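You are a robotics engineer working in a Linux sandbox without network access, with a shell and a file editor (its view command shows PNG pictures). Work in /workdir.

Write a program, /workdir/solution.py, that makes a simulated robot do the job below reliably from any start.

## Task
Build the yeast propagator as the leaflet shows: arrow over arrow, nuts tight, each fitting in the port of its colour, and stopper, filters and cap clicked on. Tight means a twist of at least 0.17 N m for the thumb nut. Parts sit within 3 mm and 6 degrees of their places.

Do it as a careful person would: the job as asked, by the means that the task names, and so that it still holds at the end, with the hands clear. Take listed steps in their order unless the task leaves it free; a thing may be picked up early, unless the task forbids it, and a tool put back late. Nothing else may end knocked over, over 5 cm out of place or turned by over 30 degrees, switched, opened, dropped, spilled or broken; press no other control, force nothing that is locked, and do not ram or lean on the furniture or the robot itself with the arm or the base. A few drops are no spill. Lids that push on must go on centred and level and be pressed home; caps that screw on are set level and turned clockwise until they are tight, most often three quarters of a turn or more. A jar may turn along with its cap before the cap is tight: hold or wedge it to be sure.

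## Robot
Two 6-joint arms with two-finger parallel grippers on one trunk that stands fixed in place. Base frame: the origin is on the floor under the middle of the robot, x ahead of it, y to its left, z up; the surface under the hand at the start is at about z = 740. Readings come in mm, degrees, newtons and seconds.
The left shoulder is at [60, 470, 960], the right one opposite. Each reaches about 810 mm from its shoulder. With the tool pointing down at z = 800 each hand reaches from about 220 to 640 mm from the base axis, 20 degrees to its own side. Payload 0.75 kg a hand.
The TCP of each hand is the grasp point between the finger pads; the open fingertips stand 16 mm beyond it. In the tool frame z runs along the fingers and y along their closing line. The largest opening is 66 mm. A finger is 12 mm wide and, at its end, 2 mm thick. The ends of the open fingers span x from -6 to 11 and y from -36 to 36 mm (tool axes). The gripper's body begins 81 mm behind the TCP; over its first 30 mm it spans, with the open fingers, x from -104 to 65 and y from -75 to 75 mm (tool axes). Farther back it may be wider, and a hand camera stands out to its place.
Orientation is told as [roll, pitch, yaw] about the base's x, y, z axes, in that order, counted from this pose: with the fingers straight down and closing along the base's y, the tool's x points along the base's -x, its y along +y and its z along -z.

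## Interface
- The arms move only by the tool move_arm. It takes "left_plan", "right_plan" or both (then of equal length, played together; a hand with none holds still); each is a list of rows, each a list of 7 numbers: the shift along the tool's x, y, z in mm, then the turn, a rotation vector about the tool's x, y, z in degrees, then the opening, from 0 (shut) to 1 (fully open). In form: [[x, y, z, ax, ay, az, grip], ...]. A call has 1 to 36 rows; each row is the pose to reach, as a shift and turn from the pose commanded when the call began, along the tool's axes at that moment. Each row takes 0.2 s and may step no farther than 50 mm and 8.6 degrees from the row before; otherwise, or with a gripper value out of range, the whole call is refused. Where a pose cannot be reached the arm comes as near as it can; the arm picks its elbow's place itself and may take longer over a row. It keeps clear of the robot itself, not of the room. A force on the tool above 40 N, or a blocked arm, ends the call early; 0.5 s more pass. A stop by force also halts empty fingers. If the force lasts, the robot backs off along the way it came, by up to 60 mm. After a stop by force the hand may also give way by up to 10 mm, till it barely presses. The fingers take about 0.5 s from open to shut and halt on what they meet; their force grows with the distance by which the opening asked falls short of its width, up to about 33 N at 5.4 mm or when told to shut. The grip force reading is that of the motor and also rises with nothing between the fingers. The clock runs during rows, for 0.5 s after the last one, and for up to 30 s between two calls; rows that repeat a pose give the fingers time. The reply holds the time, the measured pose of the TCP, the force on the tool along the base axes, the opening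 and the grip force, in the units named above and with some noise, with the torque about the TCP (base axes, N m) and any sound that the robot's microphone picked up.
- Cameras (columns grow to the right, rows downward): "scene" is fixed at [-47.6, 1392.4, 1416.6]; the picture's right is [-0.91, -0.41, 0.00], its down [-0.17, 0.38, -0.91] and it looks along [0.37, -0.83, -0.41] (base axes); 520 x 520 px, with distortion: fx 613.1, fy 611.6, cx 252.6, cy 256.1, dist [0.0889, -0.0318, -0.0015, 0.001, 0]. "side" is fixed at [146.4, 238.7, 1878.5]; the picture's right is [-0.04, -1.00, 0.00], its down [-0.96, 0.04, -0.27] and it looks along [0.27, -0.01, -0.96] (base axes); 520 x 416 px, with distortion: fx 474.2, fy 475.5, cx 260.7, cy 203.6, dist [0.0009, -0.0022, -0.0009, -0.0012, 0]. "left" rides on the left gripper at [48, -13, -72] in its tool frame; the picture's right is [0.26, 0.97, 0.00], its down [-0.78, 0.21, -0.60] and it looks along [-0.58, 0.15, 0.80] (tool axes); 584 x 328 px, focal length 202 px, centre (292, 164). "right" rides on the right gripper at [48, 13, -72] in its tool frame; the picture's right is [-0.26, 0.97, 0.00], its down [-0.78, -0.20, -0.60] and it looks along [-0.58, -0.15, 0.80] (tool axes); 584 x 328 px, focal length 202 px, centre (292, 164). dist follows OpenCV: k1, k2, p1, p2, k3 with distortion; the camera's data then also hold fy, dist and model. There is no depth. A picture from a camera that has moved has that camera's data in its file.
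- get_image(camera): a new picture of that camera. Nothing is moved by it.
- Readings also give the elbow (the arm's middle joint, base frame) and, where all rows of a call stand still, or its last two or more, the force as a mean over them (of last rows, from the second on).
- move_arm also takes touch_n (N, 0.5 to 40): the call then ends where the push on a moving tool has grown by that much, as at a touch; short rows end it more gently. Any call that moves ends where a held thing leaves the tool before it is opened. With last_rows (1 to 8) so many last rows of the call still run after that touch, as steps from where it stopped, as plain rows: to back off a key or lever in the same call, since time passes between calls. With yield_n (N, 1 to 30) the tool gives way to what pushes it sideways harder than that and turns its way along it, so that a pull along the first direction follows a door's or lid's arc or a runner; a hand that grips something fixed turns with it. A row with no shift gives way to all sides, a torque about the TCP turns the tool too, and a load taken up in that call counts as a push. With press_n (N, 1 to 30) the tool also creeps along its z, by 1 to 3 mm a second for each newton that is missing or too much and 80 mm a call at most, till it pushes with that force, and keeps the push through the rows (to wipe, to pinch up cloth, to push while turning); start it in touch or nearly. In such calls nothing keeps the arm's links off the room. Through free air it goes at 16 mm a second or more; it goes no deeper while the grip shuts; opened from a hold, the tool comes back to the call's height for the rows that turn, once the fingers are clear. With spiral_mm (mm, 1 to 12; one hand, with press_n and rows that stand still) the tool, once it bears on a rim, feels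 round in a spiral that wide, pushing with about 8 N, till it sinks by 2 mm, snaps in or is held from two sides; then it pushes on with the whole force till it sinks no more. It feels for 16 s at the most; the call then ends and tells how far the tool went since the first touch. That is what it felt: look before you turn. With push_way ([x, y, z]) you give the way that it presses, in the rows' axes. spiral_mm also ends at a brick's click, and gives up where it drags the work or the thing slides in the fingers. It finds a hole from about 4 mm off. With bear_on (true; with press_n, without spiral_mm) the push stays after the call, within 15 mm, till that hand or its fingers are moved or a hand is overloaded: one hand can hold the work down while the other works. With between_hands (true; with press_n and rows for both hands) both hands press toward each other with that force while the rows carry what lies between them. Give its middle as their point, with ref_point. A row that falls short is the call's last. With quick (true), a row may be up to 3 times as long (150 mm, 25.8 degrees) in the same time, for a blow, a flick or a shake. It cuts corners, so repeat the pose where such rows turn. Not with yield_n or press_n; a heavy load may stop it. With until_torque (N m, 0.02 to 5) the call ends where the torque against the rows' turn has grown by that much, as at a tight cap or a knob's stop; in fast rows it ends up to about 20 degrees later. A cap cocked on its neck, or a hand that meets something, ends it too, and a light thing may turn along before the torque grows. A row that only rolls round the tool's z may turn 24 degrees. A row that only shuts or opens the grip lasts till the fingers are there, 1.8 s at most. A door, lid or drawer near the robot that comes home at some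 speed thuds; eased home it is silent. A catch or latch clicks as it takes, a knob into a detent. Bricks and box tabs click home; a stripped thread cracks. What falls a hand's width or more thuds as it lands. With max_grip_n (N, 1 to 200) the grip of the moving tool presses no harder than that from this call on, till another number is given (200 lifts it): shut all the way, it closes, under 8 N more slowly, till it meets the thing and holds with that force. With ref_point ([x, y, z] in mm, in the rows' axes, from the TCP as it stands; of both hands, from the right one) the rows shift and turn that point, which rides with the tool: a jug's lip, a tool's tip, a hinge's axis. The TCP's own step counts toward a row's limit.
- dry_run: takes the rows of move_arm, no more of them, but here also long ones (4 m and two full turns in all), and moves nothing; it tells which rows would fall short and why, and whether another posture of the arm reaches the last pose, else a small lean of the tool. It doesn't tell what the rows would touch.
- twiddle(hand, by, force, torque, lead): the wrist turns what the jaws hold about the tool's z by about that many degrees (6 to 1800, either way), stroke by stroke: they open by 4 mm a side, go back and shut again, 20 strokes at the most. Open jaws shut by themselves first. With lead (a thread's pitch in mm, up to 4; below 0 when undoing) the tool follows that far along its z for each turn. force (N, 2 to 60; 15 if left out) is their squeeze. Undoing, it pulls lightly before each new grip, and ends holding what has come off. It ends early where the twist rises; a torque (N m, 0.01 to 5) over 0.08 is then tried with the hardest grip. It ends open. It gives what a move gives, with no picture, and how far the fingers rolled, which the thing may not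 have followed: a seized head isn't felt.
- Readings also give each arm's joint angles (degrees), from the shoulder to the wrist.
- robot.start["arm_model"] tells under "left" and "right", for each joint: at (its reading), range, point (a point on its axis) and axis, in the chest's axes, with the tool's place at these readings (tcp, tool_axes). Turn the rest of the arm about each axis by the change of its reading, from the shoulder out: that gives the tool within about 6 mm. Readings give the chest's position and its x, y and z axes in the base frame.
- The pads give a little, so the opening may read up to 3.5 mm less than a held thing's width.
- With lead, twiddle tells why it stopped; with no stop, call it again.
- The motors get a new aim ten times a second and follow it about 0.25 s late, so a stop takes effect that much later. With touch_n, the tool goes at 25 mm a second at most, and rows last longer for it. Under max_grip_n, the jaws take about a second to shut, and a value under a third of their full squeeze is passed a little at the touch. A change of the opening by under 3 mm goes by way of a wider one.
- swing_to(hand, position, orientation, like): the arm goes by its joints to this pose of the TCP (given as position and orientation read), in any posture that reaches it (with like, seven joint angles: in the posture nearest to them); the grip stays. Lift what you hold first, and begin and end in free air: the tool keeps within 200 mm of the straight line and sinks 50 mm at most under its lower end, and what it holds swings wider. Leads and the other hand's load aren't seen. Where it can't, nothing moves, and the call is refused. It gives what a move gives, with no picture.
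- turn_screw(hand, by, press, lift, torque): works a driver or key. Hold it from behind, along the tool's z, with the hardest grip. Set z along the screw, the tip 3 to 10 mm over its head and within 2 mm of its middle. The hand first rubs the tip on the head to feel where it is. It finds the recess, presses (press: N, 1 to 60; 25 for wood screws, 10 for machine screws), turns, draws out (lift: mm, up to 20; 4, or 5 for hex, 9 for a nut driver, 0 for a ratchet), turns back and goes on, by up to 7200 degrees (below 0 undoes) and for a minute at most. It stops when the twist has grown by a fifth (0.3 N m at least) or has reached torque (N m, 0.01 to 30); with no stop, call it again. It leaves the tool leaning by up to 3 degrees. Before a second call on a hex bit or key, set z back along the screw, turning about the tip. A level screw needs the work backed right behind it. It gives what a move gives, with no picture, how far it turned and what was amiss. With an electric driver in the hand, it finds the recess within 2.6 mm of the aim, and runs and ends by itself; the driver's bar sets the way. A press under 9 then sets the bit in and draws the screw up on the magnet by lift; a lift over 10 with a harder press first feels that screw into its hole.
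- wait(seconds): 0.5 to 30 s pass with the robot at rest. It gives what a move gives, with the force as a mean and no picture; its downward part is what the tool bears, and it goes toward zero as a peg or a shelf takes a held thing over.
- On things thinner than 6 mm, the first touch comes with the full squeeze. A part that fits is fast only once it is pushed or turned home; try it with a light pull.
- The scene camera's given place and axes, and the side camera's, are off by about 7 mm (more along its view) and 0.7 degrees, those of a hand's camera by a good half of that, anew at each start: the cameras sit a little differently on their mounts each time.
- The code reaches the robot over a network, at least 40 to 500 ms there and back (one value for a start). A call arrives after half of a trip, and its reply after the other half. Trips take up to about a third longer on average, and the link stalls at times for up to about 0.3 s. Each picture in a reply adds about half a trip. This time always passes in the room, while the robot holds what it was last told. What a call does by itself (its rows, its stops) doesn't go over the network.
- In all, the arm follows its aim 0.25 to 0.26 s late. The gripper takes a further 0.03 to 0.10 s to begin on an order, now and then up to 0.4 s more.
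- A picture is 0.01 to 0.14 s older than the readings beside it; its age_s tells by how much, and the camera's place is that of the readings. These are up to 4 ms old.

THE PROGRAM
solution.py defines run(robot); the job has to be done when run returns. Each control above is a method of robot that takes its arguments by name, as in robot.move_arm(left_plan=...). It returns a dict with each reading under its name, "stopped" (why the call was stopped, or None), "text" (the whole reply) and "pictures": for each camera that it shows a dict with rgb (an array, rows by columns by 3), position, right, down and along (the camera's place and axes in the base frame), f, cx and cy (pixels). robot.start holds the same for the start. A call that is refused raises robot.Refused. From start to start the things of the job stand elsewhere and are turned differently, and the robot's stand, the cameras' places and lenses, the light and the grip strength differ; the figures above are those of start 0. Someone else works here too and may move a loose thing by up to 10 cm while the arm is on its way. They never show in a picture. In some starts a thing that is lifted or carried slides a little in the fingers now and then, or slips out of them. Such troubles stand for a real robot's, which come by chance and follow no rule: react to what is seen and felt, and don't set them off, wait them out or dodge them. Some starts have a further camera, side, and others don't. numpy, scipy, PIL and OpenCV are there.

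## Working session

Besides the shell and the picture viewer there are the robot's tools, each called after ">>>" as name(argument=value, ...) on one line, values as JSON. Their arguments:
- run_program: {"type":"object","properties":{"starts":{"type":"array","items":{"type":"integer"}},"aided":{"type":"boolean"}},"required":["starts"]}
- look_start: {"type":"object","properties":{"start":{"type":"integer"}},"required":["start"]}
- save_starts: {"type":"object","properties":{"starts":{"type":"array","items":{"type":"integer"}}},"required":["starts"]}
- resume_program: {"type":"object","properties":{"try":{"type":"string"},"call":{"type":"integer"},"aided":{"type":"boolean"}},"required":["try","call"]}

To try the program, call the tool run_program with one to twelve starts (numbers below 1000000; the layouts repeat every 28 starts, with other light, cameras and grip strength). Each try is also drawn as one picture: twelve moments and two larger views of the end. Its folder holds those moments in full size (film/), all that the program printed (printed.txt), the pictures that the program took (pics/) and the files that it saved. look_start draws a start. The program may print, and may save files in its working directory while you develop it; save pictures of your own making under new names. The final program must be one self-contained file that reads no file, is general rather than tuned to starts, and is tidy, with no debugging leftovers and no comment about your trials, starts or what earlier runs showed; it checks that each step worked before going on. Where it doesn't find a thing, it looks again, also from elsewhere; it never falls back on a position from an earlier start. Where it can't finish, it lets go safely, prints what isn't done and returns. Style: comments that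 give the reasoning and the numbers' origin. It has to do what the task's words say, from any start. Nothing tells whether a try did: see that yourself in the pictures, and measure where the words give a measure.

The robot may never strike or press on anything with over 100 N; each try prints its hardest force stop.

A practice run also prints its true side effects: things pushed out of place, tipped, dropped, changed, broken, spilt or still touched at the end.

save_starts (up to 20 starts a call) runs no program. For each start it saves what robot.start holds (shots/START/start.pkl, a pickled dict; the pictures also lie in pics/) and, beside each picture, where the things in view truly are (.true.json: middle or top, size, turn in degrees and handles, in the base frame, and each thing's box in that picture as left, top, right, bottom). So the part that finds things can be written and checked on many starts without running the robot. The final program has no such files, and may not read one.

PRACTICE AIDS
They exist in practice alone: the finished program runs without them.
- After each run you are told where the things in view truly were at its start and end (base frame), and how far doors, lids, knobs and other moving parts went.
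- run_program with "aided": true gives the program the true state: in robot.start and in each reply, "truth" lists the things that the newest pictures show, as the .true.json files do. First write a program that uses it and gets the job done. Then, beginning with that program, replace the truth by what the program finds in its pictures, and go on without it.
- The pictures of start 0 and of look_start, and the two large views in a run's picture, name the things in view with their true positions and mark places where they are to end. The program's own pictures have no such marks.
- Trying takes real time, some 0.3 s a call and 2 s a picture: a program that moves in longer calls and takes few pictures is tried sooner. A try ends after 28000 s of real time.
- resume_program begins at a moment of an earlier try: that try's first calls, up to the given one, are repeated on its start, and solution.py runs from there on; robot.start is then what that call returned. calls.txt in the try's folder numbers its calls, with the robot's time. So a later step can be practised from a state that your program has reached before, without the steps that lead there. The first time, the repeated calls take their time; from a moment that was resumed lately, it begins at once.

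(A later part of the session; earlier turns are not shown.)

```bash
cd /workdir; cat src/h_hands.py
```

```text
# ---------------------------------------------------------------------------- handling parts

class Hold:
    """A way to hold an upright part: at a height on its axis, or on its rim at a radius, with the
    fingertips reaching depth beyond that point. width is the part's thickness there."""

    def __init__(self, height, depth, width, tilts, radius=0.0, rolling=False):
        self.height, self.depth, self.width, self.tilts, self.radius = height, depth, width, tilts, radius
        self.opening = width + 12
        # On the pads' middle line, or for rolling on the axis of the last joint.
        self.point = np.array([0 if rolling else 3.5 - 0.07 * depth, 0, 16 - depth])

    def tool(self, heading, tilt, side=1):
        """The tool's pose in the part's axes."""
        return hand(self.height * Z, heading, tilt) @ pose(side * self.radius * Y - self.point)


STEEP = (0, 10, 18, 25, 32)
FLAT = (40, 48)     # reach under the head plate, but are too flat to press a part home
HOLDS = {
    VESSEL: Hold(102, 18, 7, (0, 10), radius=65.5), CAGE: Hold(66, 16, 8, (0, 8, 15)),
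    IMPELLER: Hold(23, 6.5, 18, (0, 8, 15)), GASKET: Hold(9, 6, 12, (0, 10), radius=63),
    PLATE: Hold(20, 10, 28, STEEP), NUT: Hold(17, 8, 25, STEEP), STOPPER: Hold(20, 6, 17.2, STEEP),
    EXHAUST_FILTER: Hold(21, 8, 38, STEEP), AIR_FILTER: Hold(21, 8, 30, STEEP), CAP: Hold(13, 7, 16.4, STEEP),
    PROBE: Hold(115, 11, 17.8, STEEP[1:]), PIPE: Hold(112, 9, 17.8, STEEP[1:]), CONDENSER: Hold(62, 12, 26.4, STEEP[1:])}
# For a handover the right hand holds a fitting's head low from the side, and the left takes the rest.
GIVING = {PROBE: Hold(106, 6, 17.8, (75, 71)), PIPE: Hold(107.5, 5, 17.8, (73, 70)), CONDENSER: Hold(34, 10, 26.4, (72, 65))}
TAKING = {PROBE: Hold(120, 6, 17.8, (28,)), PIPE: Hold(127.7, 4, 8, (28,)), CONDENSER: Hold(62, 12, 26.4, (28,))}
PERIODS = {PLATE: 360, CAGE: 90, IMPELLER: 60}      # the turn after which a part looks the same


class Hands(Rig):
    """Picks parts up and puts them down, guided by the cameras."""

    def cost(self, arm, T, lift, width, points):
        """How awkward it is to come down to a tool pose from lift above it."""
        top = shifted(T, lift * Z)
        if not (arm.reaches(T) and arm.reaches(top)):
            return np.inf
        gap = min(self.clearance(arm, shifted(T, h * Z), width, points) for h in (0, 25))
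        (q, spare), (q_top, _) = arm.solve(T), arm.solve(top)
        # A straight elbow or wrist makes the arm imprecise.
        return (abs(wrap(heading_of(T) - arm.azimuth(T[:3, 3]))) / 40 + max(0, 9 - gap) ** 2 / 6
                + max(0, 30 - spare) ** 2 / 50 + max(0, 20 - min(abs(q[4]), abs(q_top[4]))) / 3)

    def choose(self, arm, thing, hold, lift, seat=None, drop=0, more_tilts=()):
        """The best tool pose in the part's axes for lifting it, and for bringing it down to a seat."""
        points = self.obstacles(arm, skip=[thing])
        headings = np.arange(-180, 180, 10)
        period = PERIODS.get(thing.shape, 10)
        options = []
        for tilt, side in itertools.product(hold.tilts + more_tilts, (1, -1) if hold.radius else (1,)):
            tools = [hold.tool(heading, tilt, side) for heading in headings]
            costs = np.array([self.cost(arm, thing.pose @ T, lift, hold.opening, points) for T in tools])
            if seat is not None and np.isfinite(costs).any():
                there = np.array([self.cost(arm, seat @ T, drop, hold.width + 8, points) for T in tools])
                costs += np.min([np.roll(there, k // 10) for k in range(0, 360, period)], 0)
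            penalty = abs(tilt - hold.tilts[0]) / 10
            options.append((costs.min() + penalty, tools[costs.argmin()]))
            if min(o[0] for o in options) < penalty + 1:
                break
        log('choose', arm.side, thing.name, [o[0] for o in options])  # DEBUG
        return min(options, key=lambda o: o[0])

    def close(self, arm, thing, hold):
        """Shuts the fingers, and hangs the part on the tool if they have met it."""
        arm.grip(0, rest=4)
        log('closed', arm.side, thing.name, arm.width, self.reply[arm.side + '_grasp_force'], 'at', carry(inverse(arm.pose) @ thing.pose, hold.height * Z) - hold.point)  # DEBUG
        if not hold.width - 4.5 < arm.width < hold.width + 1.5:
            raise Trouble(f'the fingers closed to {arm.width} mm on the {thing.name}')
        # The pads turn the part's axis square to their closing line and centre it between them.
        local = inverse(arm.pose) @ thing.pose
        point = carry(local, hold.height * Z)
        local = pose(turn=X * np.arcsin(local[1, 2]) / RAD * np.sign(local[2, 2])) @ shifted(local, -point)
        point[1] = np.sign(point[1]) * hold.radius
        pads = arm.pose @ pose(hold.point)
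        if thing.shape is VESSEL:   # it swings until its wall, 4 mm inside the flange, meets a fingertip
            local, point = spin(X, 10 * np.sign(point[1])) @ shifted(local, point - hold.point), hold.point
        thing.attach(arm.tool, spread(), arm.pose @ shifted(local, point))
        rim = hold.radius > 0
        thing.doubt(thing.about(pads, (2 if rim else 0.3, 1, 1 if rim else 0.3, 0.7, 0.5 if rim else 0.15, 0.7)))
        thing.play = thing.about(pads, (6 if rim else 0.5, 5, 2 if rim else 0.5, 3, 0.5, 4))
        arm.held, arm.hold, arm.firm = thing, hold, arm.width

    def take(self, arm, thing, hold, tool, lift):
        """Grips a part at a tool pose in its axes, and lifts it."""
        arm.opening = hold.opening
        for back in (45, 0):
            above = shifted(thing.pose @ tool @ pose(-back * Z), 25 * Z)
            self.travel(arm, above if arm.reaches(above) else self.raised(arm, above, above[2, 3]))
            if self.look([arm], thing) < MATCH:
                self.lose(thing.parent if thing.parent is self.parts['rack'] else thing)
                raise Trouble(f'the {thing.name} is not where it was')
        arm.settle(thing.pose @ tool, 1.2, 1.2)
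        self.close(arm, thing, hold)
        arm.move(shifted(arm.pose, lift * Z), 15)
        self.look([arm], thing)

    def hand_over(self, thing):
        """Passes a fitting from the right hand to the left. They face each other, since their bodies
        would meet in any other pose."""
        left, right, hold = self.left, self.right, TAKING[thing.shape]
        tool = inverse(thing.local)
        yaw = 90 - heading_of(tool)
        self.travel(right, pose((340, 0, TABLE + 50 + (76 if thing.shape is CONDENSER else 0)), Z * yaw) @ tool)
        self.look([right], thing)
        tool = hold.tool(heading_of(inverse(thing.local)) + 180, hold.tilts[0])
        left.opening, points = hold.opening, self.obstacles(left, skip=[thing])
        for _ in range(6):      # leaves the right fingers room, as far as the head's length allows
            if self.clearance(left, thing.pose @ tool, hold.width, points) < 0.5:
                tool = shifted(tool, 0.5 * Z)
        for back in (50, 18):
            self.travel(left, thing.pose @ tool @ pose(-back * Z))
            self.look(self.both, thing)
        left.settle(thing.pose @ tool, 1.0, 0.8)
        self.look(self.both, thing)
        self.close(left, thing, hold)
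        right.held = None
        right.grip(hold.opening + 6)
        right.move(right.pose @ pose(-50 * Z), 20)
        self.look(self.both, thing)

    def watch(self, height):
        """Points the right camera at the stand from the side, to see a height above the table."""
        arm, centre = self.right, self.stand.pose[:3, 3]
        azimuth = arm.azimuth(centre)
        for away in range(160, 330, 10):
            T = hand(centre - polar(away, azimuth) + (height + 45) * Z, azimuth + 10, 50)
            if arm.reaches(T) and self.clearance(arm, T, OPEN, self.obstacles(arm)) > 40:
                break
        log('watch', away)  # DEBUG
        arm.opening = OPEN
        self.travel(arm, T)

    def turned_seat(self, arm, parent, local, drop):
        """Of the poses in which the held part looks the same on its seat, the handiest."""
        thing, points = arm.held, self.obstacles(arm)
        seats = [local @ spin(Z, yaw) for yaw in range(0, 360, PERIODS.get(thing.shape, 10))]
        costs = [self.cost(arm, parent.pose @ seat @ inverse(thing.local), drop, arm.width + 8, points) for seat in seats]
        log('seat', thing.name, min(costs))  # DEBUG
        return seats[np.argmin(costs)]

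    @staticmethod
    def over(arm, parent, seat, height):
        """The tool's pose that holds its part at a height over a seat."""
        return parent.pose @ shifted(seat, height * Z) @ inverse(arm.held.local)

    @staticmethod
    def offset(thing, parent, seat):
        """A part's pose relative to its seat."""
        return inverse(parent.pose @ seat) @ thing.pose

    def report(self, thing, parent, seat):  # DEBUG
        T = self.offset(thing, parent, seat); e = thing.effect(thing.pose[:3, 3]) - parent.effect(thing.pose[:3, 3])  # DEBUG
        log('OFFSET', thing.name, T[:3, 3], turn_of(T), 'sd', np.sqrt(np.diag(e @ self.world.cov @ e.T)), 'w', self.left.width)  # DEBUG

    def let_go(self, arm, parent, back):
        thing = arm.held
        arm.grip(HOLDS[thing.shape].width + 9, rest=2)
        thing.attach(parent, spread(1, 1, 1, 1))
        arm.held = None
        arm.move(shifted(arm.pose, back * Z), 15)

    def recover(self):
        """After a trouble: notes what has slipped, and lifts the hands straight up out of the way."""
        self.call('wait', seconds=0.5)
        for arm in self.both:
            if arm.held and arm.width < arm.firm - 4:
                self.lose(arm.held)
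                arm.held = None
            if not arm.held and not arm.opening:
                arm.grip(min(arm.width + 12, OPEN))
            start, points, path = arm.pose, self.obstacles(arm), []
            for height in range(10, 140, 15):
                path.append(self.raised(arm, start, start[2, 3] + height))
                if path[-1][2, 3] > TABLE + 150 and self.clearance(arm, path[-1], arm.width, points, arm.held) > 20:
                    break
            arm.follow(path, learn=False)

    def persist(self, action, *arguments):
        """Does an action, and after a trouble goes on from the state that it has left."""
        for tries_left in (4, 3, 2, 1, 0):
            try:
                return action(*arguments)
            except (Trouble, self.robot.Refused) as trouble:
                log('TROUBLE', repr(trouble))  # DEBUG
                if not tries_left:
                    raise
                print(f'{trouble}; trying again')
                self.recover()

    def free_spot(self, thing):
        """A place on the table, clear of other things, that both hands reach."""
        points = np.vstack([carry(t.pose, t.shape.skin) for t in self.world.things if t is not thing])
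        spots = np.mgrid[290:400:15, -30:170:15, TABLE:TABLE + 1].reshape(3, -1).T
        gaps = np.array([norm(points[:, :2] - spot[:2], axis=1).min() for spot in spots])
        far = np.max([norm(spots - self.left.shoulder, axis=1), norm(spots - self.right.shoulder, axis=1) - 60], 0)
        return pose(spots[(gaps.clip(0, 65) - far / 5).argmax()])

    def set_down(self, arm):
        """Stands the held part on the table where both hands reach it."""
        thing, table = arm.held, Frame(World(), None, np.eye(4), spread())
        seat = self.turned_seat(arm, table, self.free_spot(thing), 45)
        self.travel(arm, self.over(arm, table, seat, 25))
        self.look([arm], thing)
        arm.come_down(self.over(arm, table, seat, 6))
        arm.move(self.over(arm, table, seat, -1.5), 3, learn=False)
        self.let_go(arm, None, 45)
        thing.attach(None, spread(0, 1, 1, 0), placed(seat, (*thing.pose[:2, 3], TABLE)))
        thing.play = spread(0, 3, 4, 0)
        self.look([arm], thing)
```

```bash
cd /workdir; cat src/i_job.py; cat harness.py exp4.py whole.py lg
```

```text
# ---------------------------------------------------------------------------- the job

class Step:
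    """A part's seat on another part. mouth is the height over the seat at which the two first meet.
    At early the fingers can go no deeper, and the part slides the rest. pushes are the forces tried
    to send it home, fit is how far off the middle it may enter, top the height from which it comes."""

    def __init__(self, name, onto, at, mouth, yaw=0.0, early=0.0, pushes=(), fit=0.5, clicks=False, top=None):
        self.name, self.onto, self.seat, self.mouth = name, onto, pose(at, yaw * Z), mouth
        self.early, self.pushes, self.fit, self.clicks = early, pushes, fit, clicks
        self.drop = (top or mouth + 15) - early


# A nut slides 5.7 mm down its stud and meets the plate 6 turns (and mm) later. From there its
# twist rises by 0.01 N m a degree. The weakest grip slips at about 0.24 N m.
FREE_TURNS, SNUG, TIGHT, AMPLY_TIGHT = 5.5, 0.08, 0.17, 0.26
BODY = (Step('vessel', 'stand', 34 * Z, 11, fit=0.7, top=135),
        Step('baffle cage', 'stand', 39 * Z, 100, yaw=45, fit=1.0),
        Step('impeller 1', 'baffle cage', 12 * Z, 66, yaw=-15, early=16),
        Step('impeller 2', 'baffle cage', 40 * Z, 38, yaw=-15),
        Step('gasket', 'stand', 131 * Z, 12, early=4, fit=0.7),
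        Step('head plate', 'stand', 143.8 * Z, 16.5))
NUTS = tuple(Step(f'nut {k + 1}', 'stand', stud + 154.3 * Z, 5.7, pushes=(4,)) for k, stud in enumerate(STUDS))
SLIDES, CLICKS = dict(pushes=(5, 10), fit=0.7), dict(pushes=(8, 14, 20, 28), clicks=True)
FITTINGS = (Step('stopper', 'head plate', PORTS['black'] + 3 * Z, 11, **CLICKS),
            Step('sample pipe', 'head plate', PORTS['yellow'] - 84.5 * Z, 98, **SLIDES),
            Step('air pipe', 'head plate', PORTS['white'] - 84.5 * Z, 98, **SLIDES),
            Step('temperature probe', 'head plate', PORTS['green'] - 81.5 * Z, 95, **SLIDES),
            Step('oxygen probe', 'head plate', PORTS['blue'] - 81.5 * Z, 95, **SLIDES),
            Step('acidity probe', 'head plate', PORTS['red'] - 81.5 * Z, 95, **SLIDES),
            Step('condenser', 'head plate', 6 * Z, 22, **SLIDES),
            Step('cap', 'sample pipe', 120 * Z, 11, **CLICKS),
            Step('air filter', 'air pipe', 120 * Z, 11, **CLICKS),
            Step('exhaust filter', 'condenser', 72.4 * Z, 11, **CLICKS))
ROLLING, SWINGING = Hold(16, 9, 25, (0,), rolling=True), Hold(17, 8, 25, (20, 30))


class Job(Hands):
    """The leaflet's steps, each with its checks."""

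    def __init__(self, robot):
        super().__init__(robot)
        self.done, self.passed, self.passing = [], None, False
        self.turns = {step.name: 0.0 for step in NUTS}
        self.idle = {step.name: [] for step in NUTS}    # what the twist reads while a nut runs freely

    def fetch(self, step):
        """Takes a part with the left hand so that it can go straight to its seat. If that is awkward,
        either hand takes it in whatever way it can, to pass it on."""
        thing, left, right = self.parts[step.name], self.left, self.right
        hold, racked = HOLDS[thing.shape], thing.parent is self.parts['rack']
        lift = RACK_TOP + 12 - thing.local[2, 3] if racked else 45
        seat = self.parts[step.onto].pose @ shifted(step.seat, step.early * Z)
        if norm(thing.middle - right.pose[:3, 3]) < 330 or thing.middle[1] < 100:
            self.park(right)
        options = [(*self.choose(left, thing, hold, lift, seat, step.drop), left, hold, False)]
        if options[0][0] > (20 if thing is self.passed else 8):
            self.park(left)
            if racked:
                options.append((*self.choose(right, thing, GIVING[thing.shape], lift), right, GIVING[thing.shape], True))
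            elif thing.shape not in GIVING:
                flat = FLAT if thing.shape.size < 40 else ()
                options += [(*self.choose(arm, thing, hold, lift, self.free_spot(thing), 45, flat), arm, hold, True)
                            for arm in self.both]
        cost, tool, arm, hold, passing = min(options, key=lambda option: option[0] + 4 * option[4])
        if cost > 30:       # the gripper would stand some millimetres inside another thing
            raise Trouble(f'neither hand gets at the {thing.name}')
        self.passing = passing and arm is left
        self.take(arm, thing, hold, tool, lift)

    def pass_on(self, arm):
        thing = arm.held
        if thing.shape in GIVING:
            self.hand_over(thing)
        else:
            self.set_down(arm)
        self.passed, self.passing = thing, False

    def check_both(self, thing, parent):
        """Has both cameras measure the held part against the one that it goes onto."""
        if self.look(self.both, thing, parent, self.stand) < MATCH:
            raise Trouble(f'the {thing.name} does not show in the fingers')

    def enter(self, step, seat):
        """Brings the held part just over the mouth and dips it in. The arm stops within about half a
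        millimetre, so a part may land on the rim; then it is lifted and tried a little aside."""
        def inside():
            return self.offset(thing, parent, seat)[2, 3] < step.mouth - 2

        arm, thing, parent = self.left, self.parts[step.name], self.parts[step.onto]
        self.travel(arm, self.over(arm, parent, seat, step.mouth + 25))
        self.watch(max(150, (parent.pose @ seat)[2, 3] + step.mouth + 10 - TABLE))
        self.check_both(thing, parent)
        for touches in range(20):
            if touches % 5 == 0:
                arm.come_down(self.over(arm, parent, seat, step.mouth + 6))
                self.check_both(thing, parent)
            aim = shifted(seat, polar(0.35 * max(touches - 1, 0) ** 0.5, 137.5 * touches))     # an even spiral
            arm.settle(self.over(arm, parent, aim, step.mouth + 2.5), step.fit, 1.5)
            before = self.offset(thing, parent, seat)  # DEBUG
            arm.hop(arm.nearby(self.over(arm, parent, aim, step.mouth - 4)))
            log('PECK', thing.name, touches, (thing.pose - parent.pose @ seat)[:2, 3], self.offset(thing, parent, seat)[2, 3] - step.mouth, 'lean', lean(before), 'F', self.reply['left_wrist_force'][2])  # DEBUG
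            if inside():
                self.look(self.both, thing)     # it may have slid up in the fingers instead
                if inside():
                    return
        raise Trouble(f'the {thing.name} does not enter')

    def insert(self, step):
        """Lowers the held part onto its seat, presses it home and lets go."""
        arm, thing, parent = self.left, self.parts[step.name], self.parts[step.onto]
        seat = self.turned_seat(arm, parent, shifted(step.seat, step.early * Z), step.drop)
        seat, clicks = shifted(seat, -step.early * Z), self.clicks
        self.enter(step, seat)
        arm.move(self.over(arm, parent, seat, step.early or -2), 8, learn=False)
        self.report(thing, parent, seat)  # DEBUG
        for force in step.pushes:
            home = self.clicks > clicks if step.clicks else self.offset(thing, parent, seat)[2, 3] < 2
            if home and thing.shape is not NUT:
                break
            arm.press(force, thing.pose[:3, 3])
            self.report(thing, parent, seat)  # DEBUG
        self.let_go(arm, parent, 40)
        self.check_seat(thing, parent, seat)
        if step.clicks and self.clicks == clicks:
            raise Trouble(f'the {thing.name} has not clicked')
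        self.done.append(step.name)

    def check_seat(self, thing, parent, seat):
        """Looks whether a part that has been let go sits in its place, from farther off if need be."""
        for play in (spread(2, 3, 2, 5), spread(6, 8, 3, 15), spread(6, 8, 3, 15)):
            thing.attach(parent, spread(0.5, 2, 1, 1.5), parent.pose @ seat)
            thing.play = play
            share = self.look(self.both, thing)
            self.report(thing, parent, seat)  # DEBUG
            off, thing.play = self.offset(thing, parent, seat), spread(1, 0, 1, 1)
            if share > MATCH and norm(off[:3, 3]) < 3 and lean(off) < 4:
                return
            self.left.move(self.raised(self.left, self.left.pose, self.left.pose[2, 3] + 20))
        if share < MATCH:
            self.lose(thing)
        raise Trouble(f'the {thing.name} does not sit in its place')

    def mount(self, step):
        """Gets a part onto its seat, from wherever it is now."""
        thing = self.parts[step.name]
        for _ in range(8):
            lost = [t for t in (self.stand, thing.parent, thing) if isinstance(t, Thing) and t not in self.world.things]
            if step.name in self.done:
                return
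            if lost:
                self.search(lost[0])
            elif thing is self.right.held:
                self.pass_on(self.right)
            elif thing is self.left.held and self.passing:
                self.pass_on(self.left)
            elif thing is self.left.held:
                self.insert(step)
            else:
                self.fetch(step)
            keep(self, step.name)  # DEBUG
        raise Trouble(f'the {thing.name} does not get to the left hand')

    # ------------------------------------------------------------------------ the nuts

    def stroke(self, nut):
        """Tool poses, 5 degrees apart, of the widest clockwise stroke round a nut."""
        arm, points, runs = self.left, self.obstacles(self.left, skip=[nut]), []
        upright = placed(nut.parent.pose, nut.pose[:3, 3])
        middle = arm.azimuth(nut.middle) - turn_of(upright)[2]
        for hold, span in ((ROLLING, 150), (SWINGING, 80)):
            for tilt in hold.tilts:
                tools = [upright @ hold.tool(middle - k, tilt) for k in range(-span, span + 1, 5)]
                runs += [list(run) for fits, run in itertools.groupby(
                    tools, lambda T: arm.reaches(T, 18) and self.clearance(arm, T, hold.opening, points) > 3) if fits]
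        if max(map(len, runs), default=0) < 8:
            raise Trouble(f'the hand has no room to turn {nut.name}')
        return max(runs, key=len)

    def reach_nut(self, nut):
        """Brings the open fingers round a nut, to the start of a stroke. Gives the stroke."""
        arm = self.left
        arm.opening = SWINGING.opening
        self.travel(arm, shifted(self.stroke(nut)[0], 25 * Z))
        if self.look([arm], nut, self.stand) < MATCH:
            raise Trouble(f'{nut.name} does not show on its stud')
        self.report(nut, self.stand, placed(nut.local, (*nut.local[:2, 3], 149)))  # DEBUG
        tools = self.stroke(nut)
        arm.settle(tools[0], 1.0, 1.5)
        return tools

    def turn(self, path):
        """Turns the gripped nut along a path of the tool. Gives the twist that the wrist reads."""
        arm = self.left
        torque = arm.follow(path, learn=False, rest=2, quick=True)['left_wrist_torque']
        # Only the part about the tool's own axis is free of the large joints' friction.
        return np.dot(torque, arm.pose[:3, 2]) / arm.pose[2, 2]

    def run_down(self, step):
        """Spins a nut down its stud until it is half a turn short of the plate."""
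        arm, nut = self.left, self.parts[step.name]
        self.park(self.right)
        tools, height = self.reach_nut(nut), nut.local[2, 3]
        skip = 4 if len(tools) > 40 else 3
        log('stroke', nut.name, len(tools) * 5, lean(tools[0]))  # DEBUG
        while (count := min(len(tools) - 1, round((FREE_TURNS - self.turns[nut.name]) * 72))) > 0:
            picks = np.linspace(0, count, count // skip + 2).round().astype(int)
            sunk = height - nut.local[2, 3]
            arm.grip(0)
            self.turns[nut.name] += count / 72
            nut.local = shifted(nut.local, -count / 72 * Z)
            # The hand aims 1.5 mm low, since the thread only takes under a light push.
            self.idle[nut.name].append(self.turn([shifted(tools[k], -(sunk + k / 72 + 1.5) * Z) for k in picks[1:]]))
            arm.grip(SWINGING.opening, rest=2)
            if count == len(tools) - 1:
                arm.follow([shifted(tools[k], -(sunk + count / 72) * Z) for k in picks[-2::-1]], learn=False, quick=True)
        log('idle', np.array(self.idle[nut.name]))  # DEBUG
        arm.move(shifted(arm.pose, 25 * Z), 15)

    def tighten(self, step, wanted):
        """Turns a nut, a little at a time, until it resists with the wanted twist or the fingers keep
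        slipping beyond the twist that counts as tight. Gives the angle that this took."""
        arm, nut = self.left, self.parts[step.name]
        tools, idle = self.reach_nut(nut), np.median(self.idle[nut.name])
        twists, pace = [], 3 if wanted < TIGHT else 2
        while True:
            arm.grip(0, rest=4)
            start = arm.pose - tools[0]
            for k in range(pace, len(tools), pace):
                twists.append(self.turn([tools[k]]) - idle)
                # A stroke's first reading is spoilt by the joints' friction, which has just changed sides.
                held = k > pace and (twists[-1] > wanted or sum(twist > TIGHT for twist in twists[-8:]) >= 4)
                # Slipping fingers roll along the nut, and would drag the stand with them.
                if held or norm((arm.pose - tools[k] - start)[:2, 3]) > 3.5:
                    break
            arm.grip(SWINGING.opening, rest=2)
            if held or len(twists) * pace * 5 > 2500:
                break
            arm.follow(tools[k::-3] + tools[:1], learn=False, quick=True)
        log('TIGHTEN', nut.name, wanted, np.round(100 * np.array(twists)).astype(int))  # DEBUG
        arm.move(shifted(arm.pose, 25 * Z), 15)
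        if not held:
            raise Trouble(f'{nut.name} does not get tight')
        return len(twists) * pace * 5

    def fasten(self):
        """Puts the nuts on and tightens them by turns, since one alone would lever the plate up."""
        for step in NUTS:
            self.persist(self.mount, step)
            if self.turns[step.name] < FREE_TURNS - 0.01:
                self.persist(self.run_down, step)
                keep(self, 'run down')  # DEBUG
        for wanted in (SNUG, AMPLY_TIGHT):
            for step in NUTS:
                self.persist(self.tighten, step, wanted)
        # One nut may take the load off another, so it goes round until none of them gives any more.
        for _ in range(3):
            if max([self.persist(self.tighten, step, AMPLY_TIGHT) for step in NUTS]) <= 70:
                self.done.append('tightening')
                keep(self, 'tight')  # DEBUG
                return
        raise Trouble('the nuts do not stay tight')

    def build(self):
        for name, _ in LOOSE:
            if name not in self.done and self.parts[name] not in self.world.things:
                self.persist(self.search, self.parts[name])
        for step in BODY:
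            self.persist(self.mount, step)
        hidden = [self.parts[step.name] for step in BODY[1:4]]      # under the plate from now on
        self.world.things = [t for t in self.world.things if t not in hidden]
        if 'tightening' not in self.done:
            self.fasten()
        for step in FITTINGS:
            self.persist(self.mount, step)
        self.park(self.right)
        self.park(self.left)

    def give_up(self, trouble):
        """Puts down what the hands hold, takes them out of the way and tells what is left to do."""
        for arm in self.both:
            for action in [self.set_down] * bool(arm.held) + [self.park]:
                try:
                    self.persist(action, arm)
                except (Trouble, self.robot.Refused) as further:
                    print(f'While clearing up: {further}')
        steps = [step.name for step in BODY + NUTS] + ['tightening'] + [step.name for step in FITTINGS]
        print(f'Stopped, since {trouble}. Not done:', ', '.join(name for name in steps if name not in self.done))


def run(robot):
    job = Job(robot)
    try:
        job.persist(job.survey)
        keep(job, 'survey')  # DEBUG
        job.build()
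        print('The propagator is built.')
    except (Trouble, robot.Refused) as trouble:
        job.give_up(trouble)
"""Development wrapper: logs, snapshots and checkpoints around core."""
import os,sys,io,pickle,time,traceback,json,types
os.environ.setdefault('OMP_NUM_THREADS','1')
import numpy as np, cv2
import core as c
cv2.setNumThreads(1)
np.set_printoptions(precision=2,suppress=True,linewidth=220)
def names():
    d={id(v):k for k,v in vars(c).items() if isinstance(v,c.Shape)}
    return d
class P(pickle.Pickler):
    N=None
    def persistent_id(s,o):
        if isinstance(o,c.Shape): return ('shape',names()[id(o)])
        if isinstance(o,Proxy): return ('robot',)
        if isinstance(o,np.ndarray) and o.ndim==3 and o.shape[0]>200 and o.shape[2]==3:
            return ('png',cv2.imencode('.png',o)[1].tobytes()) if o.dtype==np.uint8 else ('none',)
class U(pickle.Unpickler):
    robot=None
    def persistent_load(s,p):
        if p[0]=='shape': return getattr(c,p[1])
        if p[0]=='robot': return s.robot
        if p[0]=='png': return cv2.imdecode(np.frombuffer(p[1],np.uint8),cv2.IMREAD_UNCHANGED)
def dump(o,f):
    with open(f,'wb') as h: P(h).dump(o)
def load(f,robot=None):
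    with open(f,'rb') as h:
        u=U(h); u.robot=robot; return u.load()
def fmt(a):
    if isinstance(a,(float,np.floating)): return f'{a:.2f}'
    if isinstance(a,(list,tuple)): return '['+' '.join(map(fmt,a))+']'
    return str(a)
class Proxy:
    def __init__(s,robot,n=0):
        s.r=robot; s.n=n; s.start=robot.start; s.Refused=robot.Refused; s.f=open('log.txt','a'); s.t=0; s.calls=[]; s.t0=time.time()
    def log(s,*a): s.f.write(f'{s.n:4d} '+' '.join(map(fmt,a))+'\n'); s.f.flush()
    def __getattr__(s,name):
        def call(**kw):
            try: o=getattr(s.r,name)(**kw)
            except s.Refused as e:
                s.log('REFUSED',name,e); raise
            s.n+=1; s.t=o.get('t',s.t)
            s.calls.append((s.n,name,kw,dict({k:v for k,v in o.items() if k!='pictures'},real=time.time()-s.t0,cpu=time.process_time())))
            extra=[l for l in o.get('text','').split('\n') if l and not l.startswith(('stops so far','t:','left_','right_','chest','left joints','right joints'))] if name!='get_image' else []
            if extra: s.log('TEXT',name,' | '.join(extra)[:400])
            return o
        return call
def run(robot,main,resume=None):
    os.makedirs('snap',exist_ok=True)
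    px=Proxy(robot,resume[-1] if resume else 0)
    c.log=px.log
    def keep(rig,what):
        if isinstance(what,str):
            px.log('CHECKPOINT',what,'t',px.t,'real',round(time.time()-px.t0)); dump(rig,f'snap/ck{px.n:04d}.pkl')
        else: dump((rig,what),f'snap/{px.n:04d}.pkl')
    c.keep=keep
    f=resume and f'/workdir/runs/{resume[0]}/snap/ck{resume[1]:04d}.pkl'
    job=load(f,px) if resume and os.path.exists(f) else None
    try: main(px,job)
    except Exception:
        px.log(traceback.format_exc()); print(traceback.format_exc()[-90:])
    finally:
        px.log('END t',px.t,'real',round(time.time()-px.t0)); pickle.dump(px.calls,open('calls.pkl','wb'))
import core as c
def main(robot,job):
    if job is None: return c.run(robot)
    job.reply=robot.start
    try:
        job.build(); print('built')
    except (c.Trouble,robot.Refused) as t: job.give_up(t)
import sys; sys.path.insert(0,'/workdir')
import harness, exp4
def run(robot): harness.run(robot,exp4.main)
#!/bin/bash
# lg run [from] [to] : compact log
f=$(ls -d /workdir/runs/$1*/ | head -1)log.txt
awk -v a=${2:-0} -v b=${3:-99999} '($1+0>=a && $1+0<=b) || ($1+0==0 && b==99999)' $f | sed -E "s/ sd \[[^]]*\]//; s/follow (.)[a-z]* \[[^]]*\]/\1/; ${M:+#}s/ way \[[^]]*\] miss \[[^]]*\]//" | sed -E 's/\[ +/[/g; s/  +/ /g; s/ \]/]/g; s/([0-9]\.[0-9])0/\1/g; s/([ [-])0\./\1./g' | cut -c1-${W:-200}
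```

```bash
cd /workdir; ./lg 038_start33 700 800 | tail -70; echo; cat runs/038_start33/printed.txt
```

```text
 715 down left off [.01 .21 .39] [.06 .04 -.02] F [.7 -.7 2.0] run [-.96 .9 1.69 2. -2. -2.] [.2 -.2 -15.9] [1.2 -.1 .5]
 716 PECK sample pipe 0 [.58 .31] -4.51 lean .07 F 2.2
 718 look lr sample pipe:0.91
 719 l off [.56 .31 1.91] F [-.1 .1 6.5]
 719 OFFSET sample pipe [.7 -1.56 -.05] [-.45 -.1 .1] w 6.6
 721 l off [-.23 .34 .46] F [.9 -.6 -4.3]
 723 look lr sample pipe:0.75
 723 OFFSET sample pipe [.12 -.32 -.46] [-.02 .09 .04] w 26.9
 723 CHECKPOINT sample pipe t 1161.2 real 3072
 723 travel right 0 20 37
 724 r off [-1. 1.11 .01] F [5.3 2.5 2.3]
 724 choose left air pipe [inf inf inf inf]
 724 travel left 0 20 30
 725 l off [.25 -.96 -.09] F [3.1 1.3 .9]
 725 choose right air pipe [4.38 5.06]
 725 travel right 0 20 25
 726 r off [.45 .91 .43] F [-3.4 -3.3 3.0]
 727 look r air pipe:0.82
 727 travel right 0 4 6
 728 r off [-.19 -.22 -.63] F [-4.3 -4.1 2.3]
 729 look r air pipe:0.78
 731 down right off [-.11 .54 .44] [-.05 .16 .03] F [-4.8 -4.6 4.1] run [.8 2.3 -.92 3.03 -2.33 -2.] [-.3 .4 -15.] [-.4 -.3 -1.6]
 732 closed right air pipe 16.3 32.4 at [.99 -.66 -.34]
 733 r off [-.3 -.46 -.19] F [.2 1.0 -4.3]
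 734 look r air pipe:0.89
 734 CHECKPOINT air pipe t 1185.0 real 3099
 734 travel right 0 11 13
 735 r off [.1 -1. -.67] F [4.3 3.3 -4.1]
 736 look r air pipe:0.89
 736 travel left 0 20 41
 737 l off [-.39 -1.01 1.73] F [-2.9 4.6 -.2]
 739 look lr air pipe:0.88
 739 travel left 0 7 9
 740 l off [1.58 -.19 1.17] F [-2.6 4.3 .0]
 742 look lr air pipe:0.87
 743 REFUSED swing_to it found no way there; nothing moved
 744 l off [.65 1.09 .18] F [-.2 -.3 2.3]
 744 down left off [.66 1.06 .19] [.05 -.05 -.23] F [-.2 -.3 2.3] run [.8 1.13 1.6 -3.47 -2. 3.73] [.4 .3 -15.1] [-1.1 1.2 -.6]
 744 REFUSED swing_to it found no way there; nothing moved
 745 l off [1.3 .48 .45] F [1.5 -.2 -3.8]
 745 REFUSED swing_to it found no way there; nothing moved
 746 l off [.64 .83 -.1] F [.9 -.5 1.4]
 746 down left off [.65 .8 -.08] [-.06 .03 -.08] F [.9 -.5 1.4] run [.8 1.13 1.6 -3.47 -2. 3.73] [.4 .3 -15.1] [-1.1 1.2 -.6]
 746 REFUSED swing_to it found no way there; nothing moved
 747 l off [1.01 .36 .66] F [.5 -1.9 -2.8]
 747 REFUSED swing_to it found no way there; nothing moved
 748 l off [.02 .22 1.13] F [.1 -1.7 1.5]
 748 down left off [.03 .2 1.14] [.04 -.06 -.21] F [.1 -1.7 1.5] run [.8 1.13 1.6 -3.47 -2. 3.73] [.4 .3 -15.1] [-1.1 1.2 -.6]
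 748 REFUSED swing_to it found no way there; nothing moved
 749 l off [.61 .44 .07] F [1.2 -1.0 -3.1]
 749 REFUSED swing_to it found no way there; nothing moved
 750 l off [.14 -.4 -.63] F [.1 -.6 2.2]
 750 down left off [.14 -.41 -.62] [.24 .18 .25] F [.1 -.6 2.2] run [.8 1.13 1.6 -3.47 -2. 3.73] [.4 .3 -15.1] [-1.1 1.2 -.6]
 752 look lr air pipe:0.87
 753 closed left air pipe 16.5 33.4 at [-2.03 -.16 -3.13]
 753 TROUBLE Trouble('the fingers closed to 16.5 mm on the air pipe')
 756 l off [.49 .79 .53] F [.3 -1.0 -3.5]
 757 travel left 0 0 2
 758 l off [-1.97 -.05 .46] F [3.6 .3 1.1]
 758 seat air pipe .12
 758 travel right 0 20 50
 759 r off [.52 -.67 .53] F [.7 -.4 1.7]
 760 look r air pipe:0.89
 762 down right off [1.41 -1.1 -1.02] [-.22 .04 -.53] F [-2.0 -3.7 2.7] run [-.99 2.93 -.9 -2.59 -2. 2.] [.3 .5 -16.3] [.2 1. .9]
 763 r off [-.17 .37 1.85] F [-1.6 -3.4 4.6]
 765 r off [.82 -1.28 -1.01] F [2.3 5.0 -4.7]
 766 look r air pipe:0.71
 766 travel right 0 11 13
 767 r off [1.84 -1. 1.45] F [.4 1.1 -2.3]
 767 END t 1246.3 real 3186

the fingers closed to 16.5 mm on the air pipe; trying again
Stopped, since the right arm fell short of its goal. Not done: air pipe, temperature probe, oxygen probe, acidity probe, condenser, cap, air filter, exhaust filter
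```

```bash
cd /workdir; ./lg 038_start34 960 1030 | tail -60; echo; cat runs/038_start34/printed.txt
```

```text
 984 down left off [1.27 1.19 1.11] [-.28 -.26 -.22] F [-1.6 .5 5.3] run [.8 1.05 1.61 -3.18 -2. 3.37] [.4 .3 -15.1] [-1.1 1.2 -.6]
 986 look lr condenser:0.79
 987 closed left condenser 24.7 33.4 at [-4.16 -.07 1.54]
 989 r off [.34 1.31 -.15] F [4.0 2.8 -2.8]
 991 look lr condenser:0.73
 991 CHECKPOINT condenser t 1823.0 real 4281
 991 seat condenser .09
 991 travel left 1052.93 20 25
 992 l off [-.95 1.94 -2.31] F [1.8 -.7 2.2]
 992 watch 160
 992 travel right 0 20 50
 993 TEXT move_arm right hand out of reach, approached as far as the arm can: row 9 (row 9: the arm can't take that pose from this posture; short by 9.0 mm and 3.0 degrees)
 993 TROUBLE Trouble('the right arm fell short of its goal')
 995 l off [-2.12 1.68 -5.92] F [.5 -.1 -4.2]
 996 TEXT move_arm right hand out of reach, approached as far as the arm can: row 1 (row 1: the arm can't take that pose from this posture; short by 34.0 mm and 8.0 degrees)
 996 r off [-.12 .23 -10.14] F [-1.6 -3.9 1.3]
 996 seat condenser .09
 996 travel left 0 20 22
 997 l off [.22 2.5 -.49] F [-5.1 2.6 -1.3]
 997 watch 160
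 997 travel right 0 20 50
 998 TROUBLE Trouble('the right arm fell short of its goal')
1000 l off [-.53 1.33 -4.64] F [.5 .2 -4.3]
1001 r off [-2.81 -.7 -15.35] F [-1.3 -.2 -.4]
1001 seat condenser .09
1001 travel left 0 20 24
1002 l off [.35 -.32 -.75] F [-.1 .0 1.5]
1002 watch 160
1002 travel right 0 20 46
1003 TROUBLE Trouble('the right arm fell short of its goal')
1005 l off [-1.74 1.36 -4.38] F [.2 -1.0 -4.2]
1006 r off [-2.51 -.18 -13.46] F [-2.5 -3.2 -.3]
1006 seat condenser .09
1006 travel left 0 20 25
1007 l off [.21 .86 -1.02] F [.3 -.1 2.0]
1007 watch 160
1007 travel right 0 20 48
1008 TROUBLE Trouble('the right arm fell short of its goal')
1010 l off [-2.18 1.71 -3.03] F [.3 .1 -4.6]
1011 r off [-1.99 .42 -11.68] F [-3.8 -5.4 -.9]
1011 seat condenser .09
1011 travel left 0 20 23
1012 l off [.12 .16 1.22] F [.9 .6 2.0]
1012 watch 160
1012 travel right 0 20 48
1013 TROUBLE Trouble('the right arm fell short of its goal')
1013 seat condenser .56
1013 travel right 0 20 44
1014 r off [1.5 .14 -20.88] F [4.5 3.8 .9]
1014 travel left 1041.42 20 27
1015 l off [-.2 -2.21 1.89] F [.7 -1.5 1.5]
1016 moved condenser .49 .79 [1.19 -.8 -6.06] [.35 .71 .03]
1016 look l condenser:0.79
1018 down left off [1.91 .12 1.19] [-.12 -.14 .33] F [.2 -.9 1.2] run [-.8 1.94 .92 7.42 -2. -8.01] [-.3 -.1 -15.3] [-.1 -1.3 .3]
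1019 l off [1. -.76 .48] F [-1.2 -.1 3.4]
1021 l off [.7 2.14 -1.54] F [.3 .1 -4.3]
1022 look l condenser:0.74
1022 travel left 0 12 14
1023 l off [.46 -.2 -.03] F [2.5 .8 1.3]
1023 END t 1897.0 real 4372

the right arm fell short of its goal; trying again
the right arm fell short of its goal; trying again
the right arm fell short of its goal; trying again
the right arm fell short of its goal; trying again
Stopped, since the right arm fell short of its goal. Not done: condenser, cap, air filter, exhaust filter
```

```bash
cd /workdir; ./lg 038_start36 225 345 | head -110; echo; cat runs/038_start36/printed.txt; cat show.py
```

```text
 225 l off [1.63 -.13 -1.22] F [11.2 -6.8 .0]
 225 watch 160
 225 travel right 0 20 50
 226 r off [.54 -.24 -1.77] F [4.6 5.6 -1.9]
 228 look lr stand:0.7 gasket:0.9
 230 down left off [-.61 1.13 -1.52] [.18 -.04 .25] F [.8 .3 1.8] run [.81 .9 1.63 -2. -2.45 2.] [.1 .1 -15.] [-1.7 1. -1.]
 232 look lr stand:0.72 gasket:0.91
 234 down left off [.37 -.07 -1.09] [.21 .2 -.31] F [.3 .0 1.3] run [.81 .9 1.64 -2. -2.49 2.] [.1 .1 -15.] [-1.7 1. -1.]
 235 PECK gasket 0 [.06 .01] -5.94 lean .29 F 4.1
 237 look lr gasket:0.9
 238 l off [.11 -.28 2.24] F [9.7 -6.5 1.1]
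 238 OFFSET gasket [-.34 .1 6.34] [-.02 .25 -.03] w 11.5
 240 l off [.36 .3 -1.52] F [1.8 -.2 -3.6]
 242 look lr gasket:0.88
 242 OFFSET gasket [-.59 .21 1.24] [-.01 .1 .05] w 21.8
 242 CHECKPOINT gasket t 414.7 real 637
 242 choose left head plate [1.48 1.77]
 242 travel left 0 20 20
 243 l off [-.7 2.77 -.11] F [8.0 -.2 -2.2]
 244 look l head plate:0.95
 244 travel left 0 5 7
 245 l off [-1.5 .8 -.71] F [1.8 .2 3.2]
 246 look l head plate:0.93
 248 down left off [.61 .06 -.35] [-.17 .22 .01] F [.8 .0 2.4] run [-.8 1.29 .9 2.17 -2.84 -2.07] [-.2 -.5 -15.] [1.7 -.8 .]
 249 closed left head plate 27.3 21.2 at [.35 -.69 -1.19]
 250 l off [-3.71 .52 -7.73] F [1.6 .0 -8.8]
 251 look l head plate:0.9
 251 CHECKPOINT head plate t 429.6 real 658
 251 seat head plate 1.86
 251 travel left 952.0 20 25
 252 l off [-2.66 .72 -9.76] F [14.4 -10.1 -2.7]
 252 watch 160
 252 travel right 0 20 44
 253 r off [.28 -.15 -1.1] F [.1 .4 -3.7]
 255 look lr head plate:0.82 stand:0.67 impeller 1:0.33
 257 down left off [-.57 .64 -6.57] [.45 .5 -.18] F [13.9 -10.1 -3.0] run [-.8 -.9 4.56 2. -3.92 -2.] [-.1 -.1 -15.] [1.5 -1.4 1.3]
 259 look lr head plate:0.73 stand:0.65 impeller 1:0.38
 261 down left off [.31 .3 -2.85] [.23 .5 -.26] F [14.7 -10.6 -3.5] run [.8 -.9 4.61 -2. -3.91 2.] [. .1 -15.] [-1.8 1. -1.3]
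 263 down left off [-.46 -.87 -.13] [-.16 -.02 -.03] F [13.5 -10.1 -3.7] run [.8 -.9 4.61 -2. -3.91 2.] [. .1 -15.] [-1.8 1. -1.3]
 265 down left off [.17 -.93 .88] [.26 -. -.07] F [14.3 -11.3 -3.5] run [.8 -.9 4.61 -2. -3.91 2.] [. .1 -15.] [-1.8 1. -1.3]
 267 down left off [-.33 -1.05 -.13] [.23 -.1 -.15] F [14.1 -10.4 -1.9] run [.8 -.9 4.61 -2. -3.91 2.] [. .1 -15.] [-1.8 1. -1.3]
 269 down left off [-.16 .11 .41] [-.34 .12 -.04] F [14.5 -9.7 -1.8] run [.8 -.9 4.61 -2. -3.92 2.] [. .1 -15.] [-1.8 1. -1.3]
 270 PECK head plate 0 [.56 .08] 2.15 lean .36 F 8.6
 272 down left off [.23 .52 -.02] [-.14 -.01 .36] F [14.3 -10.1 -1.9] run [.8 -.9 4.61 -2. -3.92 2.] [. .1 -15.] [-1.8 1. -1.3]
 273 PECK head plate 1 [.66 .35] 1.83 lean .14 F 6.9
 275 down left off [-.07 -. -.13] [.34 -.11 .05] F [13.8 -11.3 -1.3] run [.8 -.9 4.62 -2. -3.91 2.] [. .1 -15.] [-1.8 1. -1.3]
 276 PECK head plate 2 [.29 -.33] 2.24 lean .36 F .8
 278 down left off [-.07 -.17 -.21] [-.26 . .06] F [13.2 -10.2 -1.9] run [.8 -.9 4.61 -2. -3.91 2.] [. .1 -15.] [-1.8 1. -1.3]
 279 PECK head plate 3 [.49 .17] 1.69 lean .26 F 7.6
 281 down left off [-.26 .02 -.14] [.12 -.17 -.03] F [13.0 -9.6 -1.9] run [.8 -.9 4.61 -2. -3.93 2.] [. .1 -15.] [-1.8 1. -1.3]
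 282 PECK head plate 4 [-.39 .98] 1.65 lean .21 F 7.2
 284 down left off [.84 .95 -1.2] [.17 .12 -.08] F [14.4 -10.3 -2.7] run [.8 -.9 4.62 -2. -3.86 2.] [.1 .1 -15.] [-1.8 1.1 -1.4]
 286 look lr head plate:0.5 stand:0.63 impeller 1:0.38
 288 down left off [.03 .35 .14] [.02 .07 -.07] F [14.5 -10.2 -4.0] run [.8 -.9 4.63 -2. -3.83 2.] [.1 .1 -15.] [-1.8 1.1 -1.3]
 289 PECK head plate 5 [.51 -.05] 2.35 lean .08 F .9
 291 down left off [.33 -.06 .15] [-.25 .23 .15] F [14.5 -10.6 -3.0] run [.8 -.9 4.62 -2. -3.88 2.] [. .1 -15.] [-1.8 1. -1.3]
 292 PECK head plate 6 [-.09 .87] 2.18 lean .34 F -1.0
 294 down left off [.06 .47 -.01] [.2 -.07 -.04] F [13.2 -10.7 -2.7] run [.8 -.9 4.63 -2. -3.85 2.] [.1 .1 -15.] [-1.8 1.1 -1.3]
 296 down left off [-.23 -.14 .12] [.02 .07 -.15] F [14.5 -11.0 -2.6] run [.8 -.9 4.63 -2. -3.85 2.] [.1 .1 -15.] [-1.8 1.1 -1.3]
 297 PECK head plate 7 [-.58 -.87] 2.49 lean .07 F .4
 299 down left off [.14 .01 .06] [-.12 -.2 .27] F [14.4 -9.3 -3.2] run [.8 -.9 4.63 -2. -3.83 2.] [.1 .1 -15.] [-1.8 1.1 -1.3]
 300 PECK head plate 8 [.99 .22] 1.98 lean .24 F 6.6
 302 down left off [-.47 -.43 -.15] [.07 .27 .15] F [14.8 -9.9 -3.4] run [.8 -.9 4.62 -2. -3.89 2.] [. .1 -15.] [-1.8 1. -1.3]
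 304 down left off [.4 .28 -.21] [. -.03 .08] F [13.4 -10.8 -3.5] run [.8 -.9 4.62 -2. -3.89 2.] [. .1 -15.] [-1.8 1. -1.3]
 305 PECK head plate 9 [-.4 .78] 1.65 lean .03 F 6.5
 307 down left off [-.07 .22 -.79] [.12 .05 -.07] F [13.9 -10.3 -3.6] run [.8 -.9 4.64 -2. -3.79 2.] [.1 .1 -15.] [-1.7 1.1 -1.4]
 309 look lr head plate:0.51 stand:0.62
 311 down left off [-.45 -.1 -.14] [-.02 . -.13] F [14.6 -11.1 -2.7] run [.8 -.9 4.65 -2. -3.78 2.] [.1 .1 -15.] [-1.7 1.1 -1.4]
 312 PECK head plate 10 [.54 -1.42] 1.88 lean .02 F 7.7
 314 down left off [.35 -.06 .16] [.1 -.33 -.1] F [13.9 -10.1 -3.8] run [.8 -.9 4.64 -2. -3.83 2.] [.1 .1 -15.] [-1.8 1.1 -1.3]
 315 PECK head plate 11 [.57 .43] 2.13 lean .34 F 6.6
 317 down left off [.46 .02 1.12] [-.25 -.15 .3] F [14.7 -9.9 -3.7] run [.8 -.9 4.64 -2. -3.84 2.] [.1 .1 -15.] [-1.8 1.1 -1.3]
 319 down left off [-.23 -.1 .48] [.01 .2 -.03] F [14.2 -9.7 -2.9] run [.8 -.9 4.64 -2. -3.84 2.] [.1 .1 -15.] [-1.8 1.1 -1.3]
 320 PECK head plate 12 [-1.13 -.85] 1.96 lean .2 F .4
 322 down left off [.68 .16 .46] [-.11 .12 -.05] F [13.3 -9.7 -3.9] run [.8 -.9 4.65 -2. -3.77 2.] [.1 .1 -15.] [-1.7 1.2 -1.4]
 324 down left off [.07 -.15 -.3] [-.07 -.19 -.01] F [14.0 -9.5 -2.4] run [.8 -.9 4.65 -2. -3.77 2.] [.1 .1 -15.] [-1.7 1.2 -1.4]
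 325 PECK head plate 13 [.91 -.2] 1.62 lean .21 F .8
 327 down left off [-.81 .25 -.72] [.23 -.15 -.18] F [12.9 -10.1 -2.6] run [.8 -.9 4.63 -2. -3.87 2.] [. .1 -15.] [-1.8 1.1 -1.3]
 329 down left off [.11 -.05 -.53] [-.09 .22 .19] F [13.8 -10.3 -3.3] run [.8 -.9 4.63 -2. -3.87 2.] [. .1 -15.] [-1.8 1.1 -1.3]
 330 PECK head plate 14 [-.74 1.05] 1.71 lean .24 F 1.4
 332 down left off [-1.72 -1.56 -4.11] [.33 .24 -.14] F [11.3 -9.1 2.7] run [.8 -.92 4.69 -2. -3.78 2.] [.1 .1 -15.] [-1.7 1.2 -1.4]
 334 look lr head plate:0.5 stand:0.6 gasket:0.33 impeller 1:0.28
 336 down left off [2.16 .94 3.09] [-.33 -.29 .11] F [13.3 -9.7 -2.9] run [.8 -1.08 5. -2. -3.95 2.] [.1 .2 -15.] [-1.8 1.2 -1.4]
 338 down left off [.2 -.47 -.06] [-.09 -.13 .13] F [14.0 -9.8 -3.1] run [.8 -1.05 4.96 -2. -3.93 2.] [.1 .2 -15.] [-1.8 1.2 -1.4]
 340 down left off [.19 .67 .16] [.02 -.06 .13] F [13.7 -9.3 -1.9] run [.8 -1.05 4.94 -2. -3.92 2.] [.1 .2 -15.] [-1.8 1.2 -1.4]
 342 down left off [-.46 -.66 -.76] [-.03 .25 -.08] F [14.6 -9.6 -4.3] run [.8 -1.04 4.93 -2. -3.91 2.] [.1 .2 -15.] [-1.8 1.2 -1.4]
 344 down left off [.5 .75 1.13] [.19 -.19 .03] F [13.5 -9.8 -3.8] run [.8 -1.04 4.92 -2. -3.91 2.] [.1 .2 -15.] [-1.8 1.2 -1.4]

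the head plate does not enter; trying again
the head plate does not enter; trying again
the head plate does not enter; trying again
the left arm was stopped: stopped (left hand): the force on the tool passed its limit at 40 N (the readings are from after the stop); the commanded pose is now the measured one; trying again
the left arm was stopped: stopped in row 3 (left hand): the force on the tool passed its limit at 40 N (the readings are from after the stop); the commanded pose is now the measured one; trying again
While clearing up: the left arm was stopped: stopped in row 4 (left hand): the force on the tool passed its limit at 40 N (the readings are from after the stop); the commanded pose is now the measured one
the left arm was stopped: stopped in row 5 (left hand): the force on the tool passed its limit at 40 N (the readings are from after the stop); the commanded pose is now the measured one; trying again
Stopped, since the left arm was stopped: stopped in row 4 (left hand): the force on the tool passed its limit at 40 N (the readings are from after the stop); the commanded pose is now the measured one. Not done: head plate, nut 1, nut 2, nut 3, tightening, stopper, sample pipe, air pipe, temperature probe, oxygen probe, acidity probe, condenser, cap, air filter, exhaust filter
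"""show.py run call[,call..] [crop:thing] : snapshots with the model drawn over them"""
import sys,glob,harness,numpy as np,cv2
import core as c
from tools import sheet
from dv import crop
def get(run,n,study=True):
    f=glob.glob(f'runs/{run}*/snap/{n:04d}.pkl'); k=-1
    if not f: f=glob.glob(f'runs/{run}*/snap/{n+1:04d}.pkl'); k=0
    rig,x=harness.load(f[0]); vs,wary=x if isinstance(x,tuple) else ([x],())
    for v in vs: v.__dict__.pop('image',None)
    if study: rig.shares=c.study(vs,wary)
    return rig,vs[k]
def overlay(v,s=1.5,gain=130,box=None,dots=True):
    im=(v.balanced(0.2)[...,::-1]*gain).clip(0,255).astype(np.uint8); im=cv2.resize(im,None,fx=s,fy=s,interpolation=cv2.INTER_CUBIC)
    for t in v.world.things if dots else []:
        if len(t.shape.edges) and c.carry(c.inverse(v.arm.camera.pose),t.middle)[2]>-t.shape.size:
            for p in v.edge_points(t,t.pose,v.arm.camera.pose)[0]: cv2.circle(im,tuple(np.round(((p+.5)*s-.5)*16).astype(int)),12,(0,255,255) if t.parent not in [a.tool for a in v.world.arms] else (255,0,255),-1,cv2.LINE_AA,4)
    if box: im=im[int(box[1]*s):int(box[3]*s),int(box[0]*s):int(box[2]*s)]
    return im
if __name__=='__main__':
    run=sys.argv[1]; ns=[int(x) for x in sys.argv[2].split(',')]; o=dict(a.split('=') for a in sys.argv[3:]); ims=[]; lab=[]
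    for n in ns:
        rig,v=get(run,n,int(o.get('study',1)))
        for dots in {'0':[0],'1':[1],'2':[0,1]}[o.get('dots','1')]:
            if 'crop' in o: ims.append(crop(v,rig.parts[o['crop']],int(o.get('size',380)),things=v.world.things,dots=dots,rad=float(o.get('rad',0)) or None,pad=float(o.get('pad',1.15))))
            else: ims.append(overlay(v,float(o.get('s',1.3)),box=eval(o.get('box','None')),dots=dots))
            lab.append(f'{n} {v.arm.side}')
    sheet(ims,'v/a.png',int(o.get('cols',4 if 'crop' in o else 2)),1,lab)
```

```bash
cd /workdir; python show.py 038_start36 254,255,258,259,285,286 s=1.3
```

```text
(no output)
```

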